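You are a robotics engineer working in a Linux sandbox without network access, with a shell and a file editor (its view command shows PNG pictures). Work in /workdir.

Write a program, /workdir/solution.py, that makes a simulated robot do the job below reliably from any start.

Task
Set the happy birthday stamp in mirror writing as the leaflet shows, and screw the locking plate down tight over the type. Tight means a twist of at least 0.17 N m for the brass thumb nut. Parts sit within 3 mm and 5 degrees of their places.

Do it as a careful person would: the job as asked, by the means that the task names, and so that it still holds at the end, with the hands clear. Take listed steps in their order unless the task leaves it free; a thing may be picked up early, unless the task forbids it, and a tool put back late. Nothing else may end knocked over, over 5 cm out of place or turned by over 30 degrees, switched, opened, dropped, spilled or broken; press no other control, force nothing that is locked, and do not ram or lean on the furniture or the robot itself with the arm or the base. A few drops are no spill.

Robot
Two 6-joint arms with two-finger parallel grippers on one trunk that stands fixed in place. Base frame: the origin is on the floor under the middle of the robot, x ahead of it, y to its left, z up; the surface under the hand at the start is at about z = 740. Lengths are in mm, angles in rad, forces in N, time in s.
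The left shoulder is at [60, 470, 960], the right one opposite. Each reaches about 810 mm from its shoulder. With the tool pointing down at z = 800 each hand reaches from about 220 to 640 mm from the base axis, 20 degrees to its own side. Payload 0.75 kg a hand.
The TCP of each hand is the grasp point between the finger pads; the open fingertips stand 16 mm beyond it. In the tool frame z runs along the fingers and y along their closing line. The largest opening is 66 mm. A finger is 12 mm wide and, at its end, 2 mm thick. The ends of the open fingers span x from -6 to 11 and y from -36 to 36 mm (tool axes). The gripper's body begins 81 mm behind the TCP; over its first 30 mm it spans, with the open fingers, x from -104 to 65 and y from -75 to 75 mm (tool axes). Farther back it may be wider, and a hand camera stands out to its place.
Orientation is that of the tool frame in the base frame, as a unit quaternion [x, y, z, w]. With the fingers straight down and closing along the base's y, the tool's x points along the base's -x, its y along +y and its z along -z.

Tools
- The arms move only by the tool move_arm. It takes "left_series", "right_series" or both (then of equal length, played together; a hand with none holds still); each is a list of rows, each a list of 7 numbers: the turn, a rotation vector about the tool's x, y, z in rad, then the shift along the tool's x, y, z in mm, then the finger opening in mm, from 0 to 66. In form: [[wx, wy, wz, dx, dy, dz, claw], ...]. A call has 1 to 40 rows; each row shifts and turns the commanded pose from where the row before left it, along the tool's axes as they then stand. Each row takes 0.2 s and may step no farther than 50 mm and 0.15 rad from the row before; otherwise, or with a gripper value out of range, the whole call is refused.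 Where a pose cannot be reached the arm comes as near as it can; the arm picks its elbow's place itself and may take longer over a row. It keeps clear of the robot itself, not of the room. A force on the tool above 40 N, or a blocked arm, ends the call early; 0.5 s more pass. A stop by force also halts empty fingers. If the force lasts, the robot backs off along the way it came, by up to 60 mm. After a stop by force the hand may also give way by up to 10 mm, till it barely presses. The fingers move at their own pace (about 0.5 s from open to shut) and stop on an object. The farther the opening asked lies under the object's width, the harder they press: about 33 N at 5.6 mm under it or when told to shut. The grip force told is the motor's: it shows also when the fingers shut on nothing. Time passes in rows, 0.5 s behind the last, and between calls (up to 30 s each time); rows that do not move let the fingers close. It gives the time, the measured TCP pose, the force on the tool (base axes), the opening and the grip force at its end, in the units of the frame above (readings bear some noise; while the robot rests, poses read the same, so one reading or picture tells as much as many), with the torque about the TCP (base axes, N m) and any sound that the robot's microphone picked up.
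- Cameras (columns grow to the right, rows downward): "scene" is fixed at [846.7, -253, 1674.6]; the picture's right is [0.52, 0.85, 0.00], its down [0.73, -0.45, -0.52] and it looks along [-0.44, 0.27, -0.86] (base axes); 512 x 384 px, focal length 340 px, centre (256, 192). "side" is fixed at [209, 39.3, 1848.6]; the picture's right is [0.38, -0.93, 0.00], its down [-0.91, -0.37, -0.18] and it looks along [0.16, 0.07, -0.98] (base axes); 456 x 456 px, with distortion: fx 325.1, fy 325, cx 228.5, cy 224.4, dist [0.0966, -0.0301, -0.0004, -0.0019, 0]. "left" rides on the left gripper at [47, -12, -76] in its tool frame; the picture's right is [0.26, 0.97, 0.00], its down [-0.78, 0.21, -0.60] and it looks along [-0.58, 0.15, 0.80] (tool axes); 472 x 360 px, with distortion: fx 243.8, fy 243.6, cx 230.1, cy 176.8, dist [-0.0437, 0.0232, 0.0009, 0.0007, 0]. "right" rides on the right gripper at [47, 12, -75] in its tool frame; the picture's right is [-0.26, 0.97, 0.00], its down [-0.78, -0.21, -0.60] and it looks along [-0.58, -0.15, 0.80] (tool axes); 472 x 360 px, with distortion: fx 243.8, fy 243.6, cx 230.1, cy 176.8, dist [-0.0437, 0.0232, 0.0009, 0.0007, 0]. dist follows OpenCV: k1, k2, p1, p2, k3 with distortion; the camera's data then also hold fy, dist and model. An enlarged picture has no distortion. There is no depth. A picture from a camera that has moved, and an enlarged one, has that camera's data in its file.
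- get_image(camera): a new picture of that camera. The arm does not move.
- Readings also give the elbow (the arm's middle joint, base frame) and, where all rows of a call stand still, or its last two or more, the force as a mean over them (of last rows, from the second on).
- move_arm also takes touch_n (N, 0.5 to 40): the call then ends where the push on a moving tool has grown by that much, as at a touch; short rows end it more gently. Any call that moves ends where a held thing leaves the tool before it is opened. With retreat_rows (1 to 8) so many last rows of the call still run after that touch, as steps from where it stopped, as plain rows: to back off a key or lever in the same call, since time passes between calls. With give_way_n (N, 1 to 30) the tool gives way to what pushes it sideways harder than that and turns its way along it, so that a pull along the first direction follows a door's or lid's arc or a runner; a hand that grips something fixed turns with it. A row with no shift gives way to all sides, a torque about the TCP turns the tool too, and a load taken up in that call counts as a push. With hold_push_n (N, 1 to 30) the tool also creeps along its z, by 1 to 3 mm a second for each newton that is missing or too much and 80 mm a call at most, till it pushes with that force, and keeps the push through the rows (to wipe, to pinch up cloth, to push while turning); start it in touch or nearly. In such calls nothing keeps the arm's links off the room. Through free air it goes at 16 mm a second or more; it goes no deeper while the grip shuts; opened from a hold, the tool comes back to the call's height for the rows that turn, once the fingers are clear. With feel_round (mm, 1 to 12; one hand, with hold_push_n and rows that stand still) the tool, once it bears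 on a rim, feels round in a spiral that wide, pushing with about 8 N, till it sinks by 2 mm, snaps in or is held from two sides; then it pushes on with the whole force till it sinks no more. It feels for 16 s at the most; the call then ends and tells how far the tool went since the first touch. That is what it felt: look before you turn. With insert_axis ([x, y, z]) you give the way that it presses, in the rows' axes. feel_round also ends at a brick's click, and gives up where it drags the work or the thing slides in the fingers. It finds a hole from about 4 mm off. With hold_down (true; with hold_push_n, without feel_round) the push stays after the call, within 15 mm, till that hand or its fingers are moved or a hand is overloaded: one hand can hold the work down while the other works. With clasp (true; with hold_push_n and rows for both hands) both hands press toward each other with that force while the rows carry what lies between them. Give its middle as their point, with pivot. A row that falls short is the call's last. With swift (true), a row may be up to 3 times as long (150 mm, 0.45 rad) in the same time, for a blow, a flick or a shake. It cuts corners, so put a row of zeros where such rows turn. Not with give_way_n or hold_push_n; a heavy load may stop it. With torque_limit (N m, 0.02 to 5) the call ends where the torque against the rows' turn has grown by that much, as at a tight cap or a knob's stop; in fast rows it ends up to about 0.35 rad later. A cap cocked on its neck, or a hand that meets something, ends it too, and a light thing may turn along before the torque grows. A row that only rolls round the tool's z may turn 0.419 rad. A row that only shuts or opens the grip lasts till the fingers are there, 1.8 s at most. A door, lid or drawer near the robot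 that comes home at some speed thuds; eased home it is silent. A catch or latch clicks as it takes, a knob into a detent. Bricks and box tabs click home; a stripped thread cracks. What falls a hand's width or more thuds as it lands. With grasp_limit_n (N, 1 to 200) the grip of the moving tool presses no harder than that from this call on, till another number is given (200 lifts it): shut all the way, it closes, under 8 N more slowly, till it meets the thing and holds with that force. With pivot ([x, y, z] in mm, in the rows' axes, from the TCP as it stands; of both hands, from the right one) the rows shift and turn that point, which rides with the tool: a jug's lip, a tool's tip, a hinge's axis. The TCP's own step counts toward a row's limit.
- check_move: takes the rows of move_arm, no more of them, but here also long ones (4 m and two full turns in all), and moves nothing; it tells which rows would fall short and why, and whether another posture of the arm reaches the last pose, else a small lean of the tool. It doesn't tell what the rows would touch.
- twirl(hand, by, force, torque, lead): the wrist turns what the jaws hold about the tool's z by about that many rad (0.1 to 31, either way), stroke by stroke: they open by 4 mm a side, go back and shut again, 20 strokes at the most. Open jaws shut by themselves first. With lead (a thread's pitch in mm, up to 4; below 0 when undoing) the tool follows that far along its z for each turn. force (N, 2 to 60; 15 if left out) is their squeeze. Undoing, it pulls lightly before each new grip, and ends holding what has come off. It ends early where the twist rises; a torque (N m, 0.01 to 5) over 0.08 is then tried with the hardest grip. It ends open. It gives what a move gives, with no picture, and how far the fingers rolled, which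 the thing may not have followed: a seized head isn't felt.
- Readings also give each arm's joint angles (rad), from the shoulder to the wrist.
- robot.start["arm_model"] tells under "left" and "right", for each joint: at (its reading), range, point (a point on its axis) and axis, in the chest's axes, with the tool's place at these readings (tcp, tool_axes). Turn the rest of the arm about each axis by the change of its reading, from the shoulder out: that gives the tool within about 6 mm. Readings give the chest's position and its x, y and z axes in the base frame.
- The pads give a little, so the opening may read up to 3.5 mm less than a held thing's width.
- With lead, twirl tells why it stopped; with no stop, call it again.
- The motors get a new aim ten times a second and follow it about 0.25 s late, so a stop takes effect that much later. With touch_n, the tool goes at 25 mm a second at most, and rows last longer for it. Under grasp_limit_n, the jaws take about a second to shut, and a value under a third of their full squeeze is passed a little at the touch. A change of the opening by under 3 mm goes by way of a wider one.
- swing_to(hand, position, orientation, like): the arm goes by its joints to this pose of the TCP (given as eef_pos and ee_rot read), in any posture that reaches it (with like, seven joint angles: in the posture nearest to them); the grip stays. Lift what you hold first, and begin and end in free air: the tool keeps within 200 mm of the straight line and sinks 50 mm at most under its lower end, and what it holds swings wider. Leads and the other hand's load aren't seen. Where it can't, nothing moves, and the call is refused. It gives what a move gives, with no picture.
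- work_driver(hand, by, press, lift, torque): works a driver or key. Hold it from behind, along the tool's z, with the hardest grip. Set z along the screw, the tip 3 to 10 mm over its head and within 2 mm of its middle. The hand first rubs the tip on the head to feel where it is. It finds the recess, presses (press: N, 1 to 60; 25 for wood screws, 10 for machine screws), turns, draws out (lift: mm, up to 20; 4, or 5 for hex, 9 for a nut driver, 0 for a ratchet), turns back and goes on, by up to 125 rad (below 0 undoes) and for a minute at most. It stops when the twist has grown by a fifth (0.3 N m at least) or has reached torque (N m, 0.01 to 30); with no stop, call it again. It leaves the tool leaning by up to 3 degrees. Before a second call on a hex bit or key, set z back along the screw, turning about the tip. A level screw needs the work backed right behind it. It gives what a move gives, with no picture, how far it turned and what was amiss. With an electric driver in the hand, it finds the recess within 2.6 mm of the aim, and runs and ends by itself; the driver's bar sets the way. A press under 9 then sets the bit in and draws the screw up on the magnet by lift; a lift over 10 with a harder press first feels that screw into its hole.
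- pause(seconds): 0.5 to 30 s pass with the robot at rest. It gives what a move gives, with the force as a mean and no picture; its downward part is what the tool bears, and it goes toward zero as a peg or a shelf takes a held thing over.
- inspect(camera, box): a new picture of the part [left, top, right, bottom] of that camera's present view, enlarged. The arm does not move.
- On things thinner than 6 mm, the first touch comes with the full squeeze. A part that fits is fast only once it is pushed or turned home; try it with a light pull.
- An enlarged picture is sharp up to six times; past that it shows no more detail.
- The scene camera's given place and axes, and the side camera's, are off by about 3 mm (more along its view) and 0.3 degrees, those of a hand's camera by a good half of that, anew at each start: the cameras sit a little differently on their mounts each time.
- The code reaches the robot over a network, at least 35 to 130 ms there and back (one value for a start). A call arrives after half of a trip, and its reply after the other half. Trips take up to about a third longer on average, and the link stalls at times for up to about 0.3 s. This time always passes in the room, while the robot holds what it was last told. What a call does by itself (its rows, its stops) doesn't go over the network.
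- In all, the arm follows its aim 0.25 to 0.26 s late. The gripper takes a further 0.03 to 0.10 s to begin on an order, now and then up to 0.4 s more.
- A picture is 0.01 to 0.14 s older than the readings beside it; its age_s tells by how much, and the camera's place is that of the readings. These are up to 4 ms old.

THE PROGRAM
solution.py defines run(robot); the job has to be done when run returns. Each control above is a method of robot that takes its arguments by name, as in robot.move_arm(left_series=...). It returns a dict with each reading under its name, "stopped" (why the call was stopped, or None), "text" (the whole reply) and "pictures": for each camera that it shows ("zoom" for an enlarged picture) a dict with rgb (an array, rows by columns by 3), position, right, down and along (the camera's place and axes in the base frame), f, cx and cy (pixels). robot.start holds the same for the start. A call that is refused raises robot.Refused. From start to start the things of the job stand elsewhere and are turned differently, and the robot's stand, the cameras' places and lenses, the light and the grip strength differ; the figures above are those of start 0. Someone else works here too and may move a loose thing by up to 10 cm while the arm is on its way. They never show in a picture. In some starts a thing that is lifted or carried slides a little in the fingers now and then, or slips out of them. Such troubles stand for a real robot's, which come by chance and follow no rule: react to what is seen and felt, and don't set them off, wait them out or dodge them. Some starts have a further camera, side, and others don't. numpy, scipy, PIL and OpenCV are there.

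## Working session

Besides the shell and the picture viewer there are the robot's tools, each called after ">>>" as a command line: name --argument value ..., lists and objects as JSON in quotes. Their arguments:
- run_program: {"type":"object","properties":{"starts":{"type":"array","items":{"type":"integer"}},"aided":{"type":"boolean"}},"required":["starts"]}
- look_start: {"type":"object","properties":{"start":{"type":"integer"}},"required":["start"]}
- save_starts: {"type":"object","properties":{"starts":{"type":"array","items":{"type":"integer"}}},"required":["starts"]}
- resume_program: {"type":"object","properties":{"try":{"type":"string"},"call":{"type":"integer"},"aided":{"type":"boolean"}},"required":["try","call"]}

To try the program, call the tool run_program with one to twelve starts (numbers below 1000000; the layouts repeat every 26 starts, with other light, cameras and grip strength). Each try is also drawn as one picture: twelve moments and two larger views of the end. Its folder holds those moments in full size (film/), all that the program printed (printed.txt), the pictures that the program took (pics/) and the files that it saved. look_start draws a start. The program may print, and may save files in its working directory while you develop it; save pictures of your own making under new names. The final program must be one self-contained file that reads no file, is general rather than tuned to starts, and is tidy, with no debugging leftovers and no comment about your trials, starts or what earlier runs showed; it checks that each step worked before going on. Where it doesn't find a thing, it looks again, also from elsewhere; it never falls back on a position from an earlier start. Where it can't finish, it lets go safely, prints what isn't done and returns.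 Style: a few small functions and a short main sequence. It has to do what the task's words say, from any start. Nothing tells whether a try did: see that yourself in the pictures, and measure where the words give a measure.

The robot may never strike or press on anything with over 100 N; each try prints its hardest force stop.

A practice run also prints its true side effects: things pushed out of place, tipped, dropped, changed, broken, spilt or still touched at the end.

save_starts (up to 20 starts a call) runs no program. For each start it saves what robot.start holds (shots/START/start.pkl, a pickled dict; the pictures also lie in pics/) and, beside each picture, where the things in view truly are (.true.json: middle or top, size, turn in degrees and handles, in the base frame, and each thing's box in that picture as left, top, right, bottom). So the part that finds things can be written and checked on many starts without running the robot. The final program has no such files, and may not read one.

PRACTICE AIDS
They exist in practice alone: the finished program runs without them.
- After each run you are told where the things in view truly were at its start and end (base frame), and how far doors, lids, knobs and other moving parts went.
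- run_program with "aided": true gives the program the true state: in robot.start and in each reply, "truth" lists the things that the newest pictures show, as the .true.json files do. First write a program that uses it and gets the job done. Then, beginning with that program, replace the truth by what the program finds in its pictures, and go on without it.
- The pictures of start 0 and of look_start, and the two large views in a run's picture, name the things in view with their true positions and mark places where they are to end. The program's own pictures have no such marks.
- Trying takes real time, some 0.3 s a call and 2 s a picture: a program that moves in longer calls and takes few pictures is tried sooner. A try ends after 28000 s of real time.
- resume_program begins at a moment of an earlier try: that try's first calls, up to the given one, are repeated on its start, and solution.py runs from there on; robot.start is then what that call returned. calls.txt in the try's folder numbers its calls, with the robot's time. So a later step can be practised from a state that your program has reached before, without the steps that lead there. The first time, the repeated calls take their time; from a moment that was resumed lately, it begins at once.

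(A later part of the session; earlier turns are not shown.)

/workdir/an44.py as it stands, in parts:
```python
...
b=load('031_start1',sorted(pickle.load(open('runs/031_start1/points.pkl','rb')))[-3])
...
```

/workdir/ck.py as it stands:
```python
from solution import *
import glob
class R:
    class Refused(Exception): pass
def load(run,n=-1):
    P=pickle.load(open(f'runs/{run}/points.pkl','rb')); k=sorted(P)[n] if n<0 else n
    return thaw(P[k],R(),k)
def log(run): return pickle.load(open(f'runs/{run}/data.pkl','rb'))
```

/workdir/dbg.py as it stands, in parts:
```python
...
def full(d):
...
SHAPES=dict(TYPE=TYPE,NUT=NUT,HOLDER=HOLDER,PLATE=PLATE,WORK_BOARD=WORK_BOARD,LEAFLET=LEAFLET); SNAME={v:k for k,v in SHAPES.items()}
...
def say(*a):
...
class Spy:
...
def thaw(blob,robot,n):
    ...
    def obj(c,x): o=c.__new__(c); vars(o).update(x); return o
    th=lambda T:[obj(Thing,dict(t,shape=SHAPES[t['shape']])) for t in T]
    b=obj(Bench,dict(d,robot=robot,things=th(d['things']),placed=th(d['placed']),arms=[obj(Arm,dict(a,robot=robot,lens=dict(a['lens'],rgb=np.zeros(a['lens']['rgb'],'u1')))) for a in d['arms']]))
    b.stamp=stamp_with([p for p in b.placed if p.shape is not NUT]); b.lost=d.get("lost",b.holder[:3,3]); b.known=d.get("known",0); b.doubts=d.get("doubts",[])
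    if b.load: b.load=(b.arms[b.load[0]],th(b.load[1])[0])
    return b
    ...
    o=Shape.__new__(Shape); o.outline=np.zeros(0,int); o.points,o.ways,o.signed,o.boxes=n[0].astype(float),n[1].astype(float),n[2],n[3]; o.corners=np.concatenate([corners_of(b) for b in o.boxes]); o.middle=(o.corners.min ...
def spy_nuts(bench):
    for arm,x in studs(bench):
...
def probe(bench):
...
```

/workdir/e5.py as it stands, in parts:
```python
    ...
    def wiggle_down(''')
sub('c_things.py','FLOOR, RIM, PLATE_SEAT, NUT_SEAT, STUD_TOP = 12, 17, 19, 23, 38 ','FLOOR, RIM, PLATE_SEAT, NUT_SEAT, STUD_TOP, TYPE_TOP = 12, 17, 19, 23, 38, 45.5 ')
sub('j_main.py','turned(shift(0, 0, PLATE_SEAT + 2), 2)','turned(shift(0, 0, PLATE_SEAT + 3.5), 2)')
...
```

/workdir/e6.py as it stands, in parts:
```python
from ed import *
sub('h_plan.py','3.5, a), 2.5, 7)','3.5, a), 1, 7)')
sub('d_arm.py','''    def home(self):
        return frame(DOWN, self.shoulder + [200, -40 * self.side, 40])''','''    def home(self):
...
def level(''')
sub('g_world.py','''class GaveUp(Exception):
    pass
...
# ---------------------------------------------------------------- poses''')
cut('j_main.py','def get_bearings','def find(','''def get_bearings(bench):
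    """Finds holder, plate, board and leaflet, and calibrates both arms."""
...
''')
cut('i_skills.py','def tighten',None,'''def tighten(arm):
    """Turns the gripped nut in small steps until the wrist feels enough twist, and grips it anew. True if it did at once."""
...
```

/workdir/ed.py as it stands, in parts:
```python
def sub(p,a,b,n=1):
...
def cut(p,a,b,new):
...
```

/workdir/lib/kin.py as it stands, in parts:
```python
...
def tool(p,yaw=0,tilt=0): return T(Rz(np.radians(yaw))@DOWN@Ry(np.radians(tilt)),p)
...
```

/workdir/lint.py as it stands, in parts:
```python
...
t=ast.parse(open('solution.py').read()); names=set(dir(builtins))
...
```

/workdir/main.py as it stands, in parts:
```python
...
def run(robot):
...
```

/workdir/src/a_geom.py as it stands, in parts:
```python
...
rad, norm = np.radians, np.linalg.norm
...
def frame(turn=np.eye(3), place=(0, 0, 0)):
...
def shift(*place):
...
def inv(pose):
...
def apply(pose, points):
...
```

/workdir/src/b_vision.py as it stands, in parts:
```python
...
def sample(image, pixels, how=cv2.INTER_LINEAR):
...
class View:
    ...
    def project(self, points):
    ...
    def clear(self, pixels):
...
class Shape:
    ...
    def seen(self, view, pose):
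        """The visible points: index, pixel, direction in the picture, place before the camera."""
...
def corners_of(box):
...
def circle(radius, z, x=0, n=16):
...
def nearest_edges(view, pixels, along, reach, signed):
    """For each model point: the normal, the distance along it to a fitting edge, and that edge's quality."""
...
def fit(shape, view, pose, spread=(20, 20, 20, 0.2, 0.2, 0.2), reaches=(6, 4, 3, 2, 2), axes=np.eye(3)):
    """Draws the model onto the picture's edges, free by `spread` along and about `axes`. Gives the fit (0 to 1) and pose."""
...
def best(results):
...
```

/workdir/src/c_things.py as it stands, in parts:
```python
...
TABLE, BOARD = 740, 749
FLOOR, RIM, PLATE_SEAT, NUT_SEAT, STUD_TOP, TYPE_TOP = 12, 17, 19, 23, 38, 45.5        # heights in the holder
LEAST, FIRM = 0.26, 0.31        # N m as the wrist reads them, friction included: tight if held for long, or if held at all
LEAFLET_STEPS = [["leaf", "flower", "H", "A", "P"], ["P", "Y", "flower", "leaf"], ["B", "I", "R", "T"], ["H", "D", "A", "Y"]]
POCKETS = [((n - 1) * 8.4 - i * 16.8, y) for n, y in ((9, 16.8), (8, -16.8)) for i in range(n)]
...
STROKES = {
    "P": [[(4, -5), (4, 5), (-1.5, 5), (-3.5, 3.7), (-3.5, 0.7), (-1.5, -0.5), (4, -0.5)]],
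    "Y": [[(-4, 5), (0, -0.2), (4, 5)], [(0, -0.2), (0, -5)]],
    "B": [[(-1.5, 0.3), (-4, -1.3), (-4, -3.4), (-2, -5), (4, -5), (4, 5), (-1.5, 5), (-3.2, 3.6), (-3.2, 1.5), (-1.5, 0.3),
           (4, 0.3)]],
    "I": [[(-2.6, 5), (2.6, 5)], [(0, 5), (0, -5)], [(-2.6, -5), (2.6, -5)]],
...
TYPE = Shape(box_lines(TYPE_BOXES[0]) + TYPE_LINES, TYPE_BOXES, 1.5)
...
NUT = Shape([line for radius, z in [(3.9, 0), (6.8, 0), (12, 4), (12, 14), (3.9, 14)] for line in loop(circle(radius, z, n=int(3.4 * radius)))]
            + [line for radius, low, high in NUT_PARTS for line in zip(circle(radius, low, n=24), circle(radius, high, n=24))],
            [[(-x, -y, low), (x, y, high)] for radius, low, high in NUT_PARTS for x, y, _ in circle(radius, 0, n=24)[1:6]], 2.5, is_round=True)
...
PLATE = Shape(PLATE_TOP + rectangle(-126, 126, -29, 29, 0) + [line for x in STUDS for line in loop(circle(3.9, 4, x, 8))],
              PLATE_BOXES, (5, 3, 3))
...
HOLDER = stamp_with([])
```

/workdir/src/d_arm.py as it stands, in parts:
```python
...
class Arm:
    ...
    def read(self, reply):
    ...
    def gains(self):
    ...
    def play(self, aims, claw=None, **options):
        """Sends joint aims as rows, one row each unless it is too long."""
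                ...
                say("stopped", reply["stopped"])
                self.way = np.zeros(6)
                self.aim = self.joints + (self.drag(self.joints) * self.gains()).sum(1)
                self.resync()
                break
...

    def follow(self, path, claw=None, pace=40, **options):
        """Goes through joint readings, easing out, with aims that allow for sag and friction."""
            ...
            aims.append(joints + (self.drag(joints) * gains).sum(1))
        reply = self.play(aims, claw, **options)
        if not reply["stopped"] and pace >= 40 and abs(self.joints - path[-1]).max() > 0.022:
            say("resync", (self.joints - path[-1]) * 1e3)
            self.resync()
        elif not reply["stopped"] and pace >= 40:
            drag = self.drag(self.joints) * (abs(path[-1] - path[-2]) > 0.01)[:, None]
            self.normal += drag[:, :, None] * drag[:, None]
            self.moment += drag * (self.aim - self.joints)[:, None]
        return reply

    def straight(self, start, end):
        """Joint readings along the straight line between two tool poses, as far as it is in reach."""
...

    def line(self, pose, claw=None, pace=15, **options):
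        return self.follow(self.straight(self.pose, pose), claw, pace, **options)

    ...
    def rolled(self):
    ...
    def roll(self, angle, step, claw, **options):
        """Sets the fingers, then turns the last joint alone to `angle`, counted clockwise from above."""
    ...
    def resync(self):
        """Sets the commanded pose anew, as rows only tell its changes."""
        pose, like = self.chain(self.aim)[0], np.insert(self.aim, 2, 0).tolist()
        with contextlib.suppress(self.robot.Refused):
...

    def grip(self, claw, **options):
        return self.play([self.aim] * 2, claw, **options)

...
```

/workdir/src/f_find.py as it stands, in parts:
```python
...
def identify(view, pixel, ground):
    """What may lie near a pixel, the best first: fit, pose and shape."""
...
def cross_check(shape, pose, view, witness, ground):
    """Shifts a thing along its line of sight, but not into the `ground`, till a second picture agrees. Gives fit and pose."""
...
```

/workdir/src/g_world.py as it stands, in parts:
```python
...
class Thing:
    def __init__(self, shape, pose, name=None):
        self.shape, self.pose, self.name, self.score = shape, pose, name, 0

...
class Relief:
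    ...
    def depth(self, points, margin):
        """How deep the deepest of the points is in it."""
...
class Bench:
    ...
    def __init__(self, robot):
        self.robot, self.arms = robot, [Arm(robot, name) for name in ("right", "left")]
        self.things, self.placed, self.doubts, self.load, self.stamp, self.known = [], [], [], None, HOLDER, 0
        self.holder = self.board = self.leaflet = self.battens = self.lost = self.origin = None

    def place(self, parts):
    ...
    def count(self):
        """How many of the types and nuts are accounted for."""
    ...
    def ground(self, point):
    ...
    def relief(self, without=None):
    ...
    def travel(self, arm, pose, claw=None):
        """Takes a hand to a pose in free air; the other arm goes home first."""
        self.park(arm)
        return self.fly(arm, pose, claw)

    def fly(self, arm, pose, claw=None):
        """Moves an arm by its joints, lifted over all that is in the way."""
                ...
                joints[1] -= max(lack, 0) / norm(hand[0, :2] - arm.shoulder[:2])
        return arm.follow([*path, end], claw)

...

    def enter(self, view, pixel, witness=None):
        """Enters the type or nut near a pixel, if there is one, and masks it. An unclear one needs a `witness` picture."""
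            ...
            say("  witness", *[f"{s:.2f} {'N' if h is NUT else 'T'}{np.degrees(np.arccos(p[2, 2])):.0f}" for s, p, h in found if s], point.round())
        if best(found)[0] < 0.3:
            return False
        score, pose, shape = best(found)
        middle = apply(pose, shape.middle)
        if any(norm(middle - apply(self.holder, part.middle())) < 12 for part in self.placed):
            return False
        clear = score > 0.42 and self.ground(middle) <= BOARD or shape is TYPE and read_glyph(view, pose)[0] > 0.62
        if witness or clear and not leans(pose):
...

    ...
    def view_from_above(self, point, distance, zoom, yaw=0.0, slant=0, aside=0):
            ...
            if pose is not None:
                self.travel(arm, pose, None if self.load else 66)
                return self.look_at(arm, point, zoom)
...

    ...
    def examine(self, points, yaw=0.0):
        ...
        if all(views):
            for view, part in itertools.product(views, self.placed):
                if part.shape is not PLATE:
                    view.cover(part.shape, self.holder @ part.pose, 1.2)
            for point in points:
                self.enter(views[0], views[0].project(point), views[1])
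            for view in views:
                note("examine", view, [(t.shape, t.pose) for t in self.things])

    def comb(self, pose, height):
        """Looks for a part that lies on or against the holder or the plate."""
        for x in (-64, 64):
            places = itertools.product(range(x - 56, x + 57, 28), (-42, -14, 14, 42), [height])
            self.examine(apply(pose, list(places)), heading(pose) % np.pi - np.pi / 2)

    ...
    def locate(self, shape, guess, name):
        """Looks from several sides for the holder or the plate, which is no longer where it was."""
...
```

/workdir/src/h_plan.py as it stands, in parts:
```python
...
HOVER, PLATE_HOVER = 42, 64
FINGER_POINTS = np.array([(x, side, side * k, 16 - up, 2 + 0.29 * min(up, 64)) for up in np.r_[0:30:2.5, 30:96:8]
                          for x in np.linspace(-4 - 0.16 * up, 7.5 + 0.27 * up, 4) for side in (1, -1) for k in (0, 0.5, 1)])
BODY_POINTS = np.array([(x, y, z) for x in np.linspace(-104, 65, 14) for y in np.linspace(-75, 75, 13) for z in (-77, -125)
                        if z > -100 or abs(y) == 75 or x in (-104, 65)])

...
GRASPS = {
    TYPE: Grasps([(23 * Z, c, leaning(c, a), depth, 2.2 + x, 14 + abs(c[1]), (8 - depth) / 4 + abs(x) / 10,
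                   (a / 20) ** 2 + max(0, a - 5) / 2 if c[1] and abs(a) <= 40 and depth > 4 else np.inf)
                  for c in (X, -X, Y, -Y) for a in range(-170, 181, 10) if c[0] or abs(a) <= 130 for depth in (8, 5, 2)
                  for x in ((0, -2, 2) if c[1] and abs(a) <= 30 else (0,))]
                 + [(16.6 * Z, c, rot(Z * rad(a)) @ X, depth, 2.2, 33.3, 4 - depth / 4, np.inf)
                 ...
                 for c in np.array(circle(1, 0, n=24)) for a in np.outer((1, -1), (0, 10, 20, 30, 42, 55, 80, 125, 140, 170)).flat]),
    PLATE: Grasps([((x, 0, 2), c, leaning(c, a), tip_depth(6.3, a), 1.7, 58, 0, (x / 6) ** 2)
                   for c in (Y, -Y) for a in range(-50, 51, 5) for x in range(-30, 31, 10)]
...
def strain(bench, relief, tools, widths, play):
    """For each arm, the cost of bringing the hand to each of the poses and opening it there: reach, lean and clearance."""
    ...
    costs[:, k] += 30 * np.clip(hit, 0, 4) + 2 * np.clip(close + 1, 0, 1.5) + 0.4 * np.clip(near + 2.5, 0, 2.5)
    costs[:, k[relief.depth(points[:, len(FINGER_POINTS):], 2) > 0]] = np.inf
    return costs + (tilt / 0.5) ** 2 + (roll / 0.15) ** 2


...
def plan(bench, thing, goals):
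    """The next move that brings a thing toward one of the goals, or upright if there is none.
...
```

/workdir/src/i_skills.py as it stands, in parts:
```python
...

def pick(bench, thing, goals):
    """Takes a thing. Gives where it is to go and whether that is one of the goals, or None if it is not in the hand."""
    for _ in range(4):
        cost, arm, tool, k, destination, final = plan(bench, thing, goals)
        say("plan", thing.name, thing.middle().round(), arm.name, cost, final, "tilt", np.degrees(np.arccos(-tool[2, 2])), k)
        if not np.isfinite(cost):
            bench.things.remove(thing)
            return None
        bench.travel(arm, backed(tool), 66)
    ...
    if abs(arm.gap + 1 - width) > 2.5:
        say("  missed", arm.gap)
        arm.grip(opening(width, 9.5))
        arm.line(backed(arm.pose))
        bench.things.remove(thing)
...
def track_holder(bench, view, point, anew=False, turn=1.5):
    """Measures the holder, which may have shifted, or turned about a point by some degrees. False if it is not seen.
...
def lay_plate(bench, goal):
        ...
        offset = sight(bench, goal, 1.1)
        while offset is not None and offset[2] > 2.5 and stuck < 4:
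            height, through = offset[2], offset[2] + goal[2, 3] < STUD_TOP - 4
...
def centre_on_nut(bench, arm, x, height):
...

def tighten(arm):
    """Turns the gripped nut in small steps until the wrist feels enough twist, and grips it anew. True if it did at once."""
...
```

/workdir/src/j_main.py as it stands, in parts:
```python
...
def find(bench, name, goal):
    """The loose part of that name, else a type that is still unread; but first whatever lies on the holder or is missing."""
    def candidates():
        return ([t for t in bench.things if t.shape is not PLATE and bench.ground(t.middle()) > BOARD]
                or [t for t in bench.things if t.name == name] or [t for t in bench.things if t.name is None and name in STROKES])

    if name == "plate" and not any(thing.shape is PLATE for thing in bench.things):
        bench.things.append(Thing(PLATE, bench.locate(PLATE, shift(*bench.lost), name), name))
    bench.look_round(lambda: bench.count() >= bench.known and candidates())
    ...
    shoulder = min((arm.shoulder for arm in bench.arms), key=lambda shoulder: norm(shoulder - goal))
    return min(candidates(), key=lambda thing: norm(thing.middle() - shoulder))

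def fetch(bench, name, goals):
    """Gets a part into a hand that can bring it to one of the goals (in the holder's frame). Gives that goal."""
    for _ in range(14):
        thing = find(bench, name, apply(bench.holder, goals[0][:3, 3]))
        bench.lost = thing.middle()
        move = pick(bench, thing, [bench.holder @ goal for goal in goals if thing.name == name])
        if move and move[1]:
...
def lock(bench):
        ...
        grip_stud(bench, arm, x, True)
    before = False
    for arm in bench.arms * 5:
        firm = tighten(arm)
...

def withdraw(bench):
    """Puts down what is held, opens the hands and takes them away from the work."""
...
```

```bash
cd /workdir; cat > an45.py <<'E'
from ck import *
np.set_printoptions(precision=3)
L=log('032_start6'); b=load('032_start6')
for i in range(61,66):
    l=L[i]
    if l[0]=='sight': print(i,l[4],l[5],l[6],(l[6]-l[5])*1e3, b.arms[l[4]=='left'].offset)
# all first sights: aim-joints
import itertools
for s in (7,2,3,6,10,13,17,8,14):
    L=log(f'032_start{s}')
    A=np.array([np.r_[l[5][2],l[6][2],(l[6]-l[5])[1:3]*1e3] for p,l in zip(L,L[1:]) if l[0]=='sight' and p[0]=='lifted'])
    print(s,A[np.argsort(A[:,0])[:4]].round(2).tolist())
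E
python an45.py; grep -h "load" runs/032_start*/log.txt | awk '{print}' | python -c "
import sys,re
Z=[float(re.findall(r'-?\d+\.\d*',l.split('load')[1])[2]) for l in sys.stdin if 'load [' in l]
import numpy as np; print(np.histogram(Z,[20,24,28,32,36,38,40,42,44,46,48,50,54]))"
```

```text
61 left [ 0.789  1.185  0.394  0.246  1.386 -0.759] [ 0.789  1.153  0.356  0.251  1.399 -0.755] [ -0.206 -31.567 -37.99    5.254  12.698   3.551] [ 0.009  0.009 -0.006 -0.019 -0.037 -0.063]
62 left [ 0.784  1.168  0.463  0.25   1.299 -0.771] [ 0.779  1.137  0.474  0.257  1.284 -0.777] [ -5.457 -31.354  10.82    6.587 -14.761  -6.321] [ 0.009  0.009 -0.006 -0.019 -0.037 -0.063]
63 left [ 0.782  1.164  0.487  0.25   1.281 -0.777] [ 0.78   1.13   0.487  0.255  1.276 -0.776] [ -2.276 -33.876  -0.344   4.987  -4.955   0.531] [ 0.009  0.009 -0.006 -0.019 -0.037 -0.063]
64 left [ 0.78   1.18   0.494  0.258  1.262 -0.773] [ 0.78   1.174  0.487  0.255  1.266 -0.773] [-0.276 -6.359 -7.344 -2.647  4.098 -0.107] [ 0.009  0.009 -0.006 -0.019 -0.037 -0.063]
7 [[0.65, 0.62, -1.24, -31.15], [0.69, 0.66, -6.84, -25.94], [0.73, 0.72, -10.96, -8.1], [0.82, 0.81, -17.41, -4.73]]
2 [[0.52, 0.5, -9.72, -23.34], [0.57, 0.56, -18.6, -11.8], [0.58, 0.56, -15.17, -13.45], [0.66, 0.65, -12.66, -7.47]]
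3 [[0.46, 0.44, -10.16, -23.0], [0.53, 0.53, -23.24, -0.77], [0.56, 0.56, -23.7, 2.89], [0.63, 0.6, -7.08, -27.25]]
6 [[0.39, 0.36, -31.57, -37.99], [0.5, 0.5, -20.04, 0.47], [0.65, 0.63, -13.19, -14.81], [0.66, 0.65, -8.27, -5.27]]
10 [[0.38, 0.36, -11.18, -15.09], [0.77, 0.75, -10.52, -15.21], [0.78, 0.78, -22.67, 4.86], [0.81, 0.8, -17.7, -4.13]]
13 [[0.46, 0.44, -8.04, -21.56], [0.57, 0.57, -19.88, 2.54], [0.68, 0.66, -2.15, -25.72], [0.73, 0.72, -6.14, -15.62]]
17 [[0.56, 0.57, -19.8, 6.08], [0.56, 0.54, -2.62, -25.53], [0.57, 0.56, -4.32, -16.63], [0.62, 0.6, -9.42, -17.54]]
8 [[0.61, 0.6, -7.23, -18.74], [0.65, 0.64, -11.51, -7.57], [0.74, 0.72, -11.41, -16.82], [0.77, 0.76, -7.98, -13.87]]
14 [[0.45, 0.44, -16.3, -7.08], [0.6, 0.58, -8.18, -23.34], [0.62, 0.61, -15.59, -11.27], [0.71, 0.69, -6.63, -20.45]]
(array([40, 25, 19,  2,  0,  2, 17, 50, 62, 27,  1,  0]), array([20, 24, 28, 32, 36, 38, 40, 42, 44, 46, 48, 50, 54]))
```

```bash
cd /workdir; cat > an46.py <<'E'
from ck import *
def yel(view,pts):
    px=view.project(pts); ok=view.clear(px)
    c=np.log(sample(cv2.blur(view.rgb,(7,7)),px[:,None])[:,0]+10.0)
    return (c[:,1]-c[:,2])[ok]
for s in (7,2,3,4,6,8,10,13,14,17):
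    L=log(f'032_start{s}'); out=[]
    for tag in ('cal',):
        for l in [l for l in L if l[0]==tag][::6]:
            v=full(l[1]); H=l[2][0][1]
            bare=yel(v,apply(H,[(x,y,RIM) for x in (-120,-100,-85,85,100,120) for y in (-20,20)]))
            pk=yel(v,apply(H,[(x+d,y,RIM) for x,y in POCKETS for d in (-6,0,6)]))
            bd=yel(v,apply(H,[(x,y,0) for x in (-100,0,100) for y in (-50,50)]))
            out.append(f"bare {np.median(bare):.2f} pockets {pk.min():.2f}..{pk.max():.2f} board {np.median(bd):.2f}")
    T=[]
    for l in [l for l in L if l[0]=='hover' and l[2][0][0]=='TYPE']:
        v=full(l[1]); T+=list(yel(v,apply(l[2][0][1],[(0,0,8),(0,0,14)])))
    print(s,*out,'types',np.percentile(T,[5,50,95]).round(2))
E
python an46.py
```

```text
7 bare 0.13 pockets 0.05..0.24 board 0.26 bare 0.20 pockets 0.07..0.16 board 0.25 types [0.19 0.35 0.71]
2 bare 0.33 pockets 0.17..0.35 board 0.36 bare 0.27 pockets 0.15..0.25 board 0.34 types [0.19 0.41 0.65]
3 bare 0.21 pockets 0.07..0.22 board 0.25 bare 0.21 pockets 0.09..0.19 board 0.27 types [0.14 0.34 0.5 ]
4 bare 0.24 pockets 0.09..0.28 board 0.27 bare 0.24 pockets 0.12..0.21 board 0.30 types [0.09 0.29 0.54]
6 bare 0.31 pockets 0.14..0.34 board 0.36 bare 0.20 pockets 0.10..0.19 board 0.28 types [0.06 0.38 0.64]
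8 bare 0.16 pockets 0.07..0.24 board 0.27 bare 0.14 pockets 0.03..0.14 board 0.20 types [0.12 0.31 0.44]
10 bare 0.25 pockets 0.15..0.30 board 0.33 bare 0.25 pockets 0.15..0.27 board 0.30 types [-0.1   0.41  0.57]
13 bare 0.30 pockets 0.16..0.33 board 0.36 bare 0.27 pockets 0.17..0.26 board 0.36 types [0.14 0.43 0.56]
14 bare 0.29 pockets 0.15..0.31 board 0.33 bare 0.29 pockets 0.17..0.31 board 0.35 types [0.16 0.45 0.64]
17 bare 0.25 pockets 0.09..0.28 board 0.27 bare 0.15 pockets 0.04..0.14 board 0.22 types [0.04 0.24 0.45]
```

```bash
cd /workdir; cat > an47.py <<'E'
from ck import *
import sys
def test(run,i,pts,mask):
    L=log(run); b=load(run); A,B=full(L[i][1]),full(L[i+1][1])
    H=A.blocks[0][0]; b.holder=H
    for v in (A,B):
        v.open=cv2.imdecode(L[i+(v is B)][1]['png'],0)
    if run.endswith('t4'):   # undo the phantom's cover
        A.open[40:175,105:240]=1
    if mask:
        for v in (A,B):
            for u in b.stamp.seen(v,H)[1]: pass
    for p in pts:
        px=A.project(apply(H,p)); 
        F=[(s,q,h) for s,q,h in identify(A,px,BOARD+RIM)[:6]]
        print(p,'clear',A.clear(px[None]),' '.join(f"{s:.2f}{'N' if h is NUT else 'T'}{np.degrees(np.arccos(q[2,2])):.0f}@{apply(inv(H)@q,h.middle).round().astype(int).tolist()}" for s,q,h in F[:4]))
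        C=[(*cross_check(h,q,A,B,b.ground),h) for s,q,h in F if s>.25]
        print('    ',' '.join(f"{s:.2f}{'N' if h is NUT else 'T'}{np.degrees(np.arccos(q[2,2])):.0f}@{apply(inv(H)@q,h.middle).round().astype(int).tolist()}" for s,q,h in C if s))
test('032_start14',238,[(64,14,22),(72,10,24)],0)
test('032_start4',132,[(-64,-14,22),(-36,-14,22),(-8,-14,22)],0)
E
python an47.py
```

```text
(64, 14, 22) clear [ True] 0.33T78@[67, 10, 27] 0.32T98@[67, 13, 24] 0.32T98@[67, 13, 25] 0.28T172@[66, 9, 28]
     0.17T80@[67, 12, 26] 0.17T98@[67, 13, 26] 0.18T99@[67, 13, 26] 0.13T174@[68, 9, 30] 0.13T174@[68, 9, 29]
(72, 10, 24) clear [ True] 0.33T77@[67, 10, 28] 0.32T98@[67, 13, 26] 0.32T98@[67, 13, 26] 0.26T2@[85, 12, 44]
     0.16T79@[67, 12, 25] 0.17T98@[66, 13, 25] 0.17T98@[67, 13, 26] 0.11T3@[84, 6, 85]
(-64, -14, 22) clear [ True] 0.56T90@[-46, -20, 19] 0.37T1@[-49, -17, 34] 0.36T1@[-48, -17, 32] 0.27T98@[-56, -22, 26]
     0.43T89@[-48, -20, 19] 0.34T3@[-51, -17, 43] 0.34T1@[-51, -17, 42] 0.22T99@[-56, -22, 21] 0.24T5@[-47, -22, 28]
(-36, -14, 22) clear [ True] 0.73T178@[-34, -19, 28] 0.65T159@[-32, -19, 30] 0.50T90@[-29, -20, 20] 0.38T157@[-30, -20, 31]
     0.27T172@[-32, -18, 30] 0.29T164@[-30, -16, 30] 0.46T89@[-31, -20, 18] 0.26T153@[-27, -18, 32] 0.37T89@[-33, -16, 20] 0.32N66@[-32, -18, 25]
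(-8, -14, 22) clear [ True] 0.45T90@[-13, -20, 20] 0.41T156@[-15, -20, 29] 0.40T25@[-19, -17, 38] 0.36T133@[-23, -20, 30]
     0.26T90@[-16, -20, 19] 0.17T153@[-15, -19, 39] 0.19T21@[-20, -18, 38] 0.21T136@[-24, -18, 33] 0.11T152@[-12, -15, 32] 0.16N73@[-17, -16, 28]
```

```bash
cd /workdir; cat > an47.py <<'E'
from ck import *
import sys
def shows_through(b,view,shape,pose):
    k,pixels,along,_=b.stamp.seen(view,b.holder)
    inside=np.zeros_like(view.open); 
    cv2.fillConvexPoly(inside,cv2.convexHull(view.project(apply(pose,shape.middle+0.8*(corners_of(shape.boxes[1])-shape.middle))).astype('i4')),1)
    under=sample(inside&view.open,pixels[:,None],cv2.INTER_NEAREST)[:,0]>0
    if under.sum()<1: return 0,0
    _,gaps,q=nearest_edges(view,pixels[under],along[under],2,b.stamp.signed[k][under])
    return under.sum(),(q*np.exp(-.5*(gaps/1.2)**2)).mean()
def test(run,i,x0):
    L=log(run); b=load(run); A=full(L[i][1])
    H=A.blocks[0][0]; b.holder=H
    if run.endswith('t4') and i==132: A.open[40:175,105:240]=1
    if run.endswith('14'): b.place([p for p in b.placed if p.pose[0,3]<67])
    keep=A.blocks; A.blocks=[]; ok=track_holder(b,A,apply(H,(x0,0,20))); print(TEXT[-1]); A.blocks=[(b.holder,b.stamp.boxes)]; H=b.holder
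    for p in itertools.product(range(x0-56,x0+57,28),(-14,14),[22]):
        px=A.project(apply(H,p))
        if not A.clear(px[None])[0]: continue
        F=[(s,q,h) for s,q,h in identify(A,px,BOARD+RIM)[:6] if s>.25]
        if F: print(p,' '.join(f"{s:.2f}{'N' if h is NUT else 'T'}{np.degrees(np.arccos(q[2,2])):.0f}@{apply(inv(H)@q,h.middle).round().astype(int).tolist()}:%d/%.2f".replace(', ',',')%shows_through(b,A,h,q) for s,q,h in F))
test('032_start14',238,64)
test('032_start4',132,-64)
test('032_start4',134,64)
E
python an47.py
```

```text
[0 t0 c637]   holder 0.65 [-0.19  1.09  0.96 -0.02 -0.38 -0.15]
(64, 14, 22) 0.33T98@[67,12,23]:1/0.00 0.33T98@[67,12,23]:1/0.00 0.33T78@[67,9,26]:1/0.00 0.29T90@[66,7,18]:1/0.00 0.28T172@[66,8,27]:1/0.00
(92, 14, 22) 0.26T2@[85,11,43]:0/0.00
[0 t0 c348]   holder 0.82 [-1.52 -0.44 -0.05  0.02 -0.17 -0.14]
(-120, -14, 22) 0.36T90@[-119,-19,10]:0/0.00
(-92, -14, 22) 0.34T179@[-77,-19,30]:0/0.00 0.27T90@[-75,-20,20]:0/0.00
(-92, 14, 22) 0.26N91@[-96,0,23]:1/0.94
(-64, -14, 22) 0.56T90@[-44,-20,19]:7/0.74 0.38T2@[-48,-16,34]:8/0.80 0.36T1@[-47,-16,32]:4/0.72 0.36T98@[-45,-22,18]:9/0.80 0.27T0@[-49,-22,33]:10/0.84 0.25T98@[-54,-23,26]:11/0.88
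(-36, -14, 22) 0.73T178@[-32,-19,28]:10/0.87 0.51T90@[-28,-20,20]:11/0.85 0.37T90@[-26,-15,15]:7/0.81 0.37T157@[-29,-20,31]:5/0.95 0.36N73@[-28,-18,22]:3/0.79 0.35T159@[-30,-18,32]:2/0.83
(-8, -14, 22) 0.65T155@[-14,-18,30]:5/0.85 0.50T159@[-28,-20,30]:5/0.95 0.45T90@[-12,-20,20]:14/0.90 0.40T25@[-17,-17,38]:8/0.89 0.36T132@[-23,-20,33]:10/0.91 0.35N69@[-18,-15,37]:8/0.91
[0 t0 c348]   holder 0.68 [-0.37  1.04  0.95  0.3   0.2  -0.08]
(64, -14, 22) 0.46T91@[61,-21,18]:9/0.62 0.44T176@[51,-20,28]:10/0.65 0.39T152@[57,-20,29]:10/0.65 0.27N91@[47,-18,24]:0/0.00 0.26T0@[63,-22,20]:6/0.65 0.26N71@[60,-18,22]:0/0.00
(92, -14, 22) 0.26T91@[76,-21,20]:2/0.77
```

```bash
cd /workdir; cat > e7.py <<'E'
from ed import *
# arm: resync adopts the measured joints
sub('d_arm.py','''                self.way = np.zeros(6)
                self.aim = self.joints + (self.drag(self.joints) * self.gains()).sum(1)
                self.resync()''','''                self.resync()''')
sub('d_arm.py','''        reply = self.play(aims, claw, **options)
        if not reply["stopped"] and pace >= 40 and abs(self.joints - path[-1]).max() > 0.022:
            say("resync", (self.joints - path[-1]) * 1e3)
            self.resync()
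        elif not reply["stopped"] and pace >= 40:
            drag = self.drag(self.joints) * (abs(path[-1] - path[-2]) > 0.01)[:, None]
            self.normal += drag[:, :, None] * drag[:, None]
            self.moment += drag * (self.aim - self.joints)[:, None]
        return reply
''','''        if self.play(aims, claw)["stopped"]:
            return
        if abs(self.joints - path[-1]).max() > (0.022 if pace >= 40 else 0.05):
            say("resync", pace, (self.joints - path[-1]) * 1e3)
            self.resync()
            if pace >= 40:
                self.follow(path[-1:], pace=15)
        elif pace >= 40:
            drag = self.drag(self.joints) * (abs(path[-1] - path[-2]) > 0.01)[:, None]
            self.normal += drag[:, :, None] * drag[:, None]
            self.moment += drag * (self.aim - self.joints)[:, None]
''')
sub('d_arm.py','def follow(self, path, claw=None, pace=40, **options):','def follow(self, path, claw=None, pace=40):')
sub('d_arm.py','''    def line(self, pose, claw=None, pace=15, **options):
        return self.follow(self.straight(self.pose, pose), claw, pace, **options)''','''    def line(self, pose, claw=None, pace=15):
        self.follow(self.straight(self.pose, pose), claw, pace)''')
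sub('d_arm.py','''        """Sets the commanded pose anew, as rows only tell its changes."""
''','''        """Sets the commanded pose anew to where the arm is, as rows only tell its changes."""
        self.way = np.zeros(6)
        self.aim = self.joints + (self.drag(self.joints) * self.gains()).sum(1)
''')
sub('d_arm.py','''    def grip(self, claw, **options):
        return self.play([self.aim] * 2, claw, **options)''','''    def grip(self, claw):
        self.play([self.aim] * 2, claw)''')
sub('g_world.py','        return self.fly(arm, pose, claw)','        self.fly(arm, pose, claw)')
sub('g_world.py','        return arm.follow([*path, end], claw)','        arm.follow([*path, end], claw)')
# planner: wrist, backed pose, failed grips, plate camera side
sub('h_plan.py','''                        if z > -100 or abs(y) == 75 or x in (-104, 65)])''','''                        if z > -100 or abs(y) == 75 or x in (-104, 65)] + circle(45, -200, n=8))''')
sub('h_plan.py','''    costs[:, k[relief.depth(points[:, len(FINGER_POINTS):], 2) > 0]] = np.inf
''','''    body, back = points[:, len(FINGER_POINTS):], tools[k, None, :3, 2] * HOVER / tools[k, 2, 2, None, None]
    costs[:, k[np.maximum(relief.depth(body, 2), relief.depth(body + back, 3)) > 0]] = np.inf
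    for failed in bench.failures:
        costs += 8 * (norm((tools - failed) * [60, 60, 60, 1], axis=(1, 2)) < 30)
''')
sub('h_plan.py','1.7, 58, 0, (x / 6) ** 2)','1.7, 58, 0, (x / 6) ** 2 + max(0, -a))')
sub('g_world.py','''        self.things, self.placed, self.doubts, self.load, self.stamp, self.known = [], [], [], None, HOLDER, 0
''','''        self.things, self.placed, self.doubts, self.failures = [], [], [], []
        self.load, self.stamp, self.known = None, HOLDER, 0
''')
sub('g_world.py','self.shape, self.pose, self.name, self.score = shape, pose, name, 0','self.shape, self.pose, self.name, self.score, self.tries = shape, pose, name, 0, 0')
# phantoms on the holder
sub('g_world.py','''    def enter(self, view, pixel, witness=None):''','''    def is_solid(self, view, shape, pose):
        """False for what only seems to lie on the holder: it is sunk in it, or the holder's edges show through it."""
        middle, (holder, boxes) = apply(pose, shape.middle), view.blocks[0]
        if self.ground(middle) <= BOARD:
            return True
        core = apply(inv(holder) @ pose, shape.middle + np.outer((-0.25, 0, 0.25), np.ptp(shape.corners, axis=0) * Z))
        if ((boxes[:, None, 0] - 3.5 < core) & (core < boxes[:, None, 1] + 3.5)).all(-1).any():
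            return False
        k, pixels, along, _ = self.stamp.seen(view, holder)
        outline = cv2.convexHull(view.project(middle + 0.75 * (apply(pose, shape.corners) - middle)).astype("f4"))
        behind = [i for i, pixel in enumerate(pixels) if cv2.pointPolygonTest(outline, tuple(pixel), False) > 0]
        return len(behind) < 3 or nearest_edges(view, pixels[behind], along[behind], 1.5, self.stamp.signed[k[behind]])[2].mean() < 0.4

    def enter(self, view, pixel, witness=None):''')
sub('g_world.py','''        if best(found)[0] < 0.3:
            return False
        score, pose, shape = best(found)
        middle = apply(pose, shape.middle)
        if any(norm(middle - apply(self.holder, part.middle())) < 12 for part in self.placed):
            return False
''','''        found = [(score, pose, shape) for score, pose, shape in found if score > 0.3 and self.is_solid(view, shape, pose)]
        if not found:
            return False
        score, pose, shape = best(found)
        middle = apply(pose, shape.middle)
        if any(norm(middle - apply(self.holder, part.middle())) < 12 for part in self.placed):
            return False
''')
sub('g_world.py','self.travel(arm, pose, None if self.load else 66)','self.travel(arm, pose, None if self.load else 10 if aside else 66)')
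sub('g_world.py','''            for view, part in itertools.product(views, self.placed):
                if part.shape is not PLATE:
                    view.cover(part.shape, self.holder @ part.pose, 1.2)
''','''            for view in views:
                view.blocks = []
                holder = fit(self.stamp, view, self.holder, (2, 2, 1, 0.008, 0.008, 0.02), (4, 3, 2, 2))[1]
                view.blocks = [(holder, self.stamp.boxes)]
                for part in self.placed:
                    if part.shape is not PLATE:
                        view.cover(part.shape, holder @ part.pose, 0.5)
''')
# find: surplus names
sub('j_main.py','''    """The loose part of that name, else a type that is still unread; but first whatever lies on the holder or is missing."""
    def candidates():
        return ([t for t in bench.things if t.shape is not PLATE and bench.ground(t.middle()) > BOARD]
                or [t for t in bench.things if t.name == name] or [t for t in bench.things if t.name is None and name in STROKES])
''','''    """The loose part of that name, else a type that is unread or misread; but first whatever lies on the holder or is missing."""
    def candidates():
        names, wanted = [t.name for t in bench.things + bench.placed], sum(LEAFLET_STEPS, [])
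        return ([t for t in bench.things if t.shape is not PLATE and bench.ground(t.middle()) > BOARD]
                or [t for t in bench.things if t.name == name]
                or [t for t in bench.things if t.shape is TYPE and name in STROKES and names.count(t.name) > wanted.count(t.name)])
''')
sub('j_main.py','bench.locate(PLATE, shift(*bench.lost), name)','bench.locate(PLATE, frame(bench.battens[:3, :3], bench.lost), name)')
sub('j_main.py','''    return min(candidates(), key=lambda thing: norm(thing.middle() - shoulder))''','''    return min(candidates(), key=lambda t: norm(t.middle() - shoulder) + 1000 * (t.name not in (name, None)) * (t.tries + t.pose[2, 2]))''')
sub('j_main.py','''        bench.lost = thing.middle()
''','''        bench.lost, thing.tries = thing.middle(), thing.tries + 1
''')
sub('j_main.py','for _ in range(14):\n        thing = find','for _ in range(18):\n        thing = find')
# pick: neighbours in the way, failed grips
sub('i_skills.py','''def pick(bench, thing, goals):
    """Takes a thing. Gives where it is to go and whether that is one of the goals, or None if it is not in the hand."""
''','''def free_neighbour(bench, thing):
    """The type or nut that stands close beside a thing, if there is one; one in the holder counts as loose from now on."""
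    seated = {Thing(TYPE, bench.holder @ part.pose, part.name): part for part in bench.placed if part.shape is TYPE}
    others = [t for t in [*bench.things, *seated] if t is not thing and t.shape is not PLATE and norm(t.middle() - thing.middle()) < 38]
    other = min(others, key=lambda t: norm(t.middle() - thing.middle()), default=None)
    if other in seated:
        bench.place([part for part in bench.placed if part is not seated[other]])
        bench.things.append(other)
    return other


def pick(bench, thing, goals, may_clear=True):
    """Takes a thing, or what is in its way. Gives where it is to go and whether that is a goal; None if the hand stays empty."""
''')
sub('i_skills.py','''        if not np.isfinite(cost):
            bench.things.remove(thing)
''','''        cramp = strain(bench, bench.relief(thing), tool[None], GRASPS[thing.shape].widths[[k]], 10).min() if cost > 35 else 0
        other = cramp > 35 and may_clear and thing.shape is not PLATE and free_neighbour(bench, thing)
        if other:
            return pick(bench, other, [], False)
        if cramp > 110 or not np.isfinite(cost):
            bench.things.remove(thing)
''')
sub('i_skills.py','''        say("  missed", arm.gap)
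''','''        say("  missed", arm.gap)
        bench.failures.append(tool)
''')
# plate: lift at once where it is pushed aside
sub('i_skills.py','''        while offset is not None and offset[2] > 2.5 and stuck < 4:''','''        while offset is not None and offset[2] > 2.5 and stuck < (3 if norm(offset[:2]) < 3.5 else 1):''')
# tightening
cut('i_skills.py','def tighten(arm):',None,'''def tighten(bench, arm, x, start):
    """Turns a nut on, from a fresh grip at each stroke, until its twist stops the hand. True if it gave no more."""
    for stroke in range(14):
        arm.roll(start, 0.4, 40)
        if centre_on_nut(bench, arm, x, NUT_SEAT) is None:
            raise GaveUp("a nut is not to be seen on its stud")
        arm.grip(0)
        begin, gap = arm.rolled(), arm.gap
        reply = arm.roll(start + STROKE, 0.1, 0, torque_limit=TWIST)
        say("  twist", arm.name, stroke, gap, arm.gap, arm.rolled() - begin, reply[arm.name + "_wrist_torque"][2], bool(reply["stopped"]))
        if reply["stopped"]:
            return stroke == 0 and gap > 20 and arm.rolled() - begin < 0.45
    return False
''')
sub('c_things.py','''LEAST, FIRM = 0.26, 0.31        # N m as the wrist reads them, friction included: tight if held for long, or if held at all
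''','''TWIST, STROKE = 0.22, 1.3        # N m that a tight nut has to withstand, and rad that it is turned at a time
''')
cut('j_main.py','    before = False\n','def withdraw','''    starts, firm = {arm: np.clip(arm.rolled() - STROKE / 2, -2.8, 2.8 - STROKE) for arm in bench.arms}, 0
    for arm, x in studs(bench) * 8:
        firm = firm + 1 if tighten(bench, arm, x, starts[arm]) else 0
        if firm == 4:
            probe(bench, starts)
            return
    raise GaveUp("the nuts are not sure to be tight")


''')
s=open('dbg.py').read(); s=s[:s.index('def spy_nuts')]+'''def probe(bench,starts):
    for arm,x in studs(bench):
        arm.roll(starts[arm],0.4,40); centre_on_nut(bench,arm,x,NUT_SEAT); arm.grip(0); T=[]
        for k in range(7):
            arm.roll(arm.rolled()+0.03,0.06,0); T.append(round(arm.torque*100))
        say("  probe",arm.name,T)
'''
s=s.replace('b.doubts=d.get("doubts",[])','b.doubts=d.get("doubts",[]); b.failures=d.get("failures",[])').replace("obj(Thing,dict(t,shape=SHAPES[t['shape']]))","obj(Thing,dict(dict(tries=0),**dict(t,shape=SHAPES[t['shape']])))")
open('dbg.py','w').write(s)
E
python e7.py && ./mk.sh && python lint.py; cat mock.py | head -50; cat an44.py | head -40
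```

```text
undefined set()
"""dry run: kinematics only, recorded pictures"""
import pickle,numpy as np,solution as S
class R:
    class Refused(Exception): pass
    def __init__(s,n=0):
        s.start=pickle.load(open(f'shots/{n}/start.pkl','rb')); s.A={h:S.Arm(s,h) for h in('left','right')}; s.P={h:a.pose for h,a in s.A.items()}; s.n=0
    def reply(s):
        r={'stopped':None}
        for h,a in s.A.items():
            q=a.solve(s.P[h],0); assert q is not None,'unreachable'
            r[h+'_joint angles']=np.insert(q,2,0); r[h+'_finger_gap']=66
        return r
    def swing_to(s,**k): return s.reply()
    def move_arm(s,**k):
        for h in s.A:
            for r in k.get(h+'_series',[]):
                assert S.norm(r[:3])<=.15 and S.norm(r[3:6])<=50; s.P[h]=s.P[h]@S.twist(np.r_[r[3:6],r[:3]]); s.n+=1
        return s.reply()
    def inspect(s,camera,box):
        p=s.start['pictures'][camera]; assert min(box)>=0 and box[2]<=p['rgb'].shape[1] and box[3]<=p['rgb'].shape[0],box
        return {'pictures':{'zoom':p}}
if __name__=='__main__':
    r=R(); S.run(r); print(r.n)
from ck import *
b=load('031_start1',sorted(pickle.load(open('runs/031_start1/points.pkl','rb')))[-3])
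print([t.name for t in b.things],len(b.placed))
others=[t for t in b.things if t.shape is PLATE]
for spot in ((400,-150),(560,200),(330,100)):
  for label,shape,turn in (('hubup',NUT,rot(X*np.pi)),('edge',NUT,rot(Z*.7)@rot(X*np.pi/2)),('facedown',TYPE,rot(Z*.4)@rot(X*np.pi)),('lean130',TYPE,rot(Z*.4)@rot(X*rad(130)))):
    t=Thing(shape,standing(shape,turn,np.r_[spot,749.]),'nut' if shape is NUT else 'I'); b.things=others+[t]
    goals=[b.holder@g for g in turned(shift(112,0,38),12)] if shape is NUT else []
    txt=''; t0=time.process_time()
    for _ in range(4):
        r=plan(b,t,goals); txt+=f" | {r[0]:.0f} {r[1].name} tilt{np.degrees(np.arccos(-r[2][2,2])):.0f} ->{np.degrees(np.arccos(r[4][2,2])):.0f} {r[5]}"
        if r[5] or not np.isfinite(r[0]) or (shape is TYPE and r[4][2,2]>.99): break
        t.pose=r[4]
    print(spot,label,txt,'cpu',round(time.process_time()-t0,1))
L=log('031_start12'); b=load('031_start12')
print([(i,l[0]) for i,l in enumerate(L) if l[0]=='comb'])
```

```bash
cd /workdir; cat > an48.py <<'E'
from ck import *
def chain(b,t,goals,n=5):
    txt=''; t0=time.process_time()
    for _ in range(n):
        r=plan(b,t,goals); txt+=f" | {r[0]:.0f} {r[1].name} k{r[3]} tilt{np.degrees(np.arccos(-r[2][2,2])):.0f} ->{np.degrees(np.arccos(r[4][2,2])):.0f}@{r[4][:2,3].round().astype(int).tolist()} {r[5]}"
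        if r[5] or not np.isfinite(r[0]) or (t.shape is TYPE and r[4][2,2]>.99 and not goals): break
        t.pose=r[4]
    print(txt,'cpu',round(time.process_time()-t0,1))
for s in (8,6,3,17,4,2):
    run=f'032_start{s}'; P=sorted(pickle.load(open(f'runs/{run}/points.pkl','rb'))); b=load(run,P[0])
    for t in list(b.things):
        if t.shape is TYPE and t.pose[2,2]<.9:
            print(s,t.name,t.middle().round(),end=''); p=t.pose; chain(b,t,[]); t.pose=p
for s in (7,2,3,6,10,13,14,17):
    run=f'032_start{s}'; P=sorted(pickle.load(open(f'runs/{run}/points.pkl','rb')))
    for n in P:
        b=load(run,n)
        if len(b.placed)==17: break
    t=[t for t in b.things if t.shape is PLATE][0]; print(s,'plate',end=''); chain(b,t,[b.holder@g for g in turned(shift(0,0,22.5),2)])
E
python an48.py
```

```text
8 None [518. 352. 748.] | 27 left k229 tilt0 ->90@[349, 139] False | 16 left k437 tilt40 ->0@[363, 197] False cpu 4.1
6 None [306. 185. 748.] | 26 left k448 tilt0 ->90@[365, 110] False | 16 right k437 tilt40 ->0@[366, -176] False cpu 4.1
3 None [308. 104. 747.] | 26 left k448 tilt0 ->90@[357, 192] False | 16 left k434 tilt50 ->0@[355, -35] False cpu 3.9
17 None [316. 242. 747.] | 26 left k448 tilt0 ->90@[374, 236] False | 16 left k434 tilt50 ->0@[367, -16] False cpu 3.8
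4 None [ 414. -345.  751.] | 16 right k172 tilt58 ->0@[371, -56] False cpu 1.5
7 plate | 26 right k358 tilt23 ->0@[570, -28] False | 8 right k262 tilt30 ->0@[381, -36] True cpu 1.9
2 plate | 22 left k132 tilt40 ->0@[581, 57] False | 6 left k122 tilt35 ->0@[460, 49] True cpu 1.5
3 plate | 23 left k317 tilt16 ->0@[571, 50] False | 6 left k115 tilt30 ->0@[458, 57] True cpu 1.2
6 plate | 38 left k322 tilt23 ->0@[614, 50] False | 20 left k131 tilt40 ->0@[456, 38] True cpu 1.6
10 plate | 25 right k358 tilt23 ->0@[581, -34] False | 7 right k269 tilt35 ->0@[451, -17] True cpu 1.1
13 plate | 29 right k303 tilt23 ->0@[573, -27] False | 11 right k261 tilt30 ->0@[468, -15] True cpu 1.2
14 plate | 25 right k358 tilt23 ->0@[574, -26] False | 7 right k269 tilt35 ->0@[461, -12] True cpu 1.3
17 plate | 19 left k167 tilt40 ->0@[582, 97] False | 4 left k108 tilt25 ->0@[441, 96] True cpu 1.8
```

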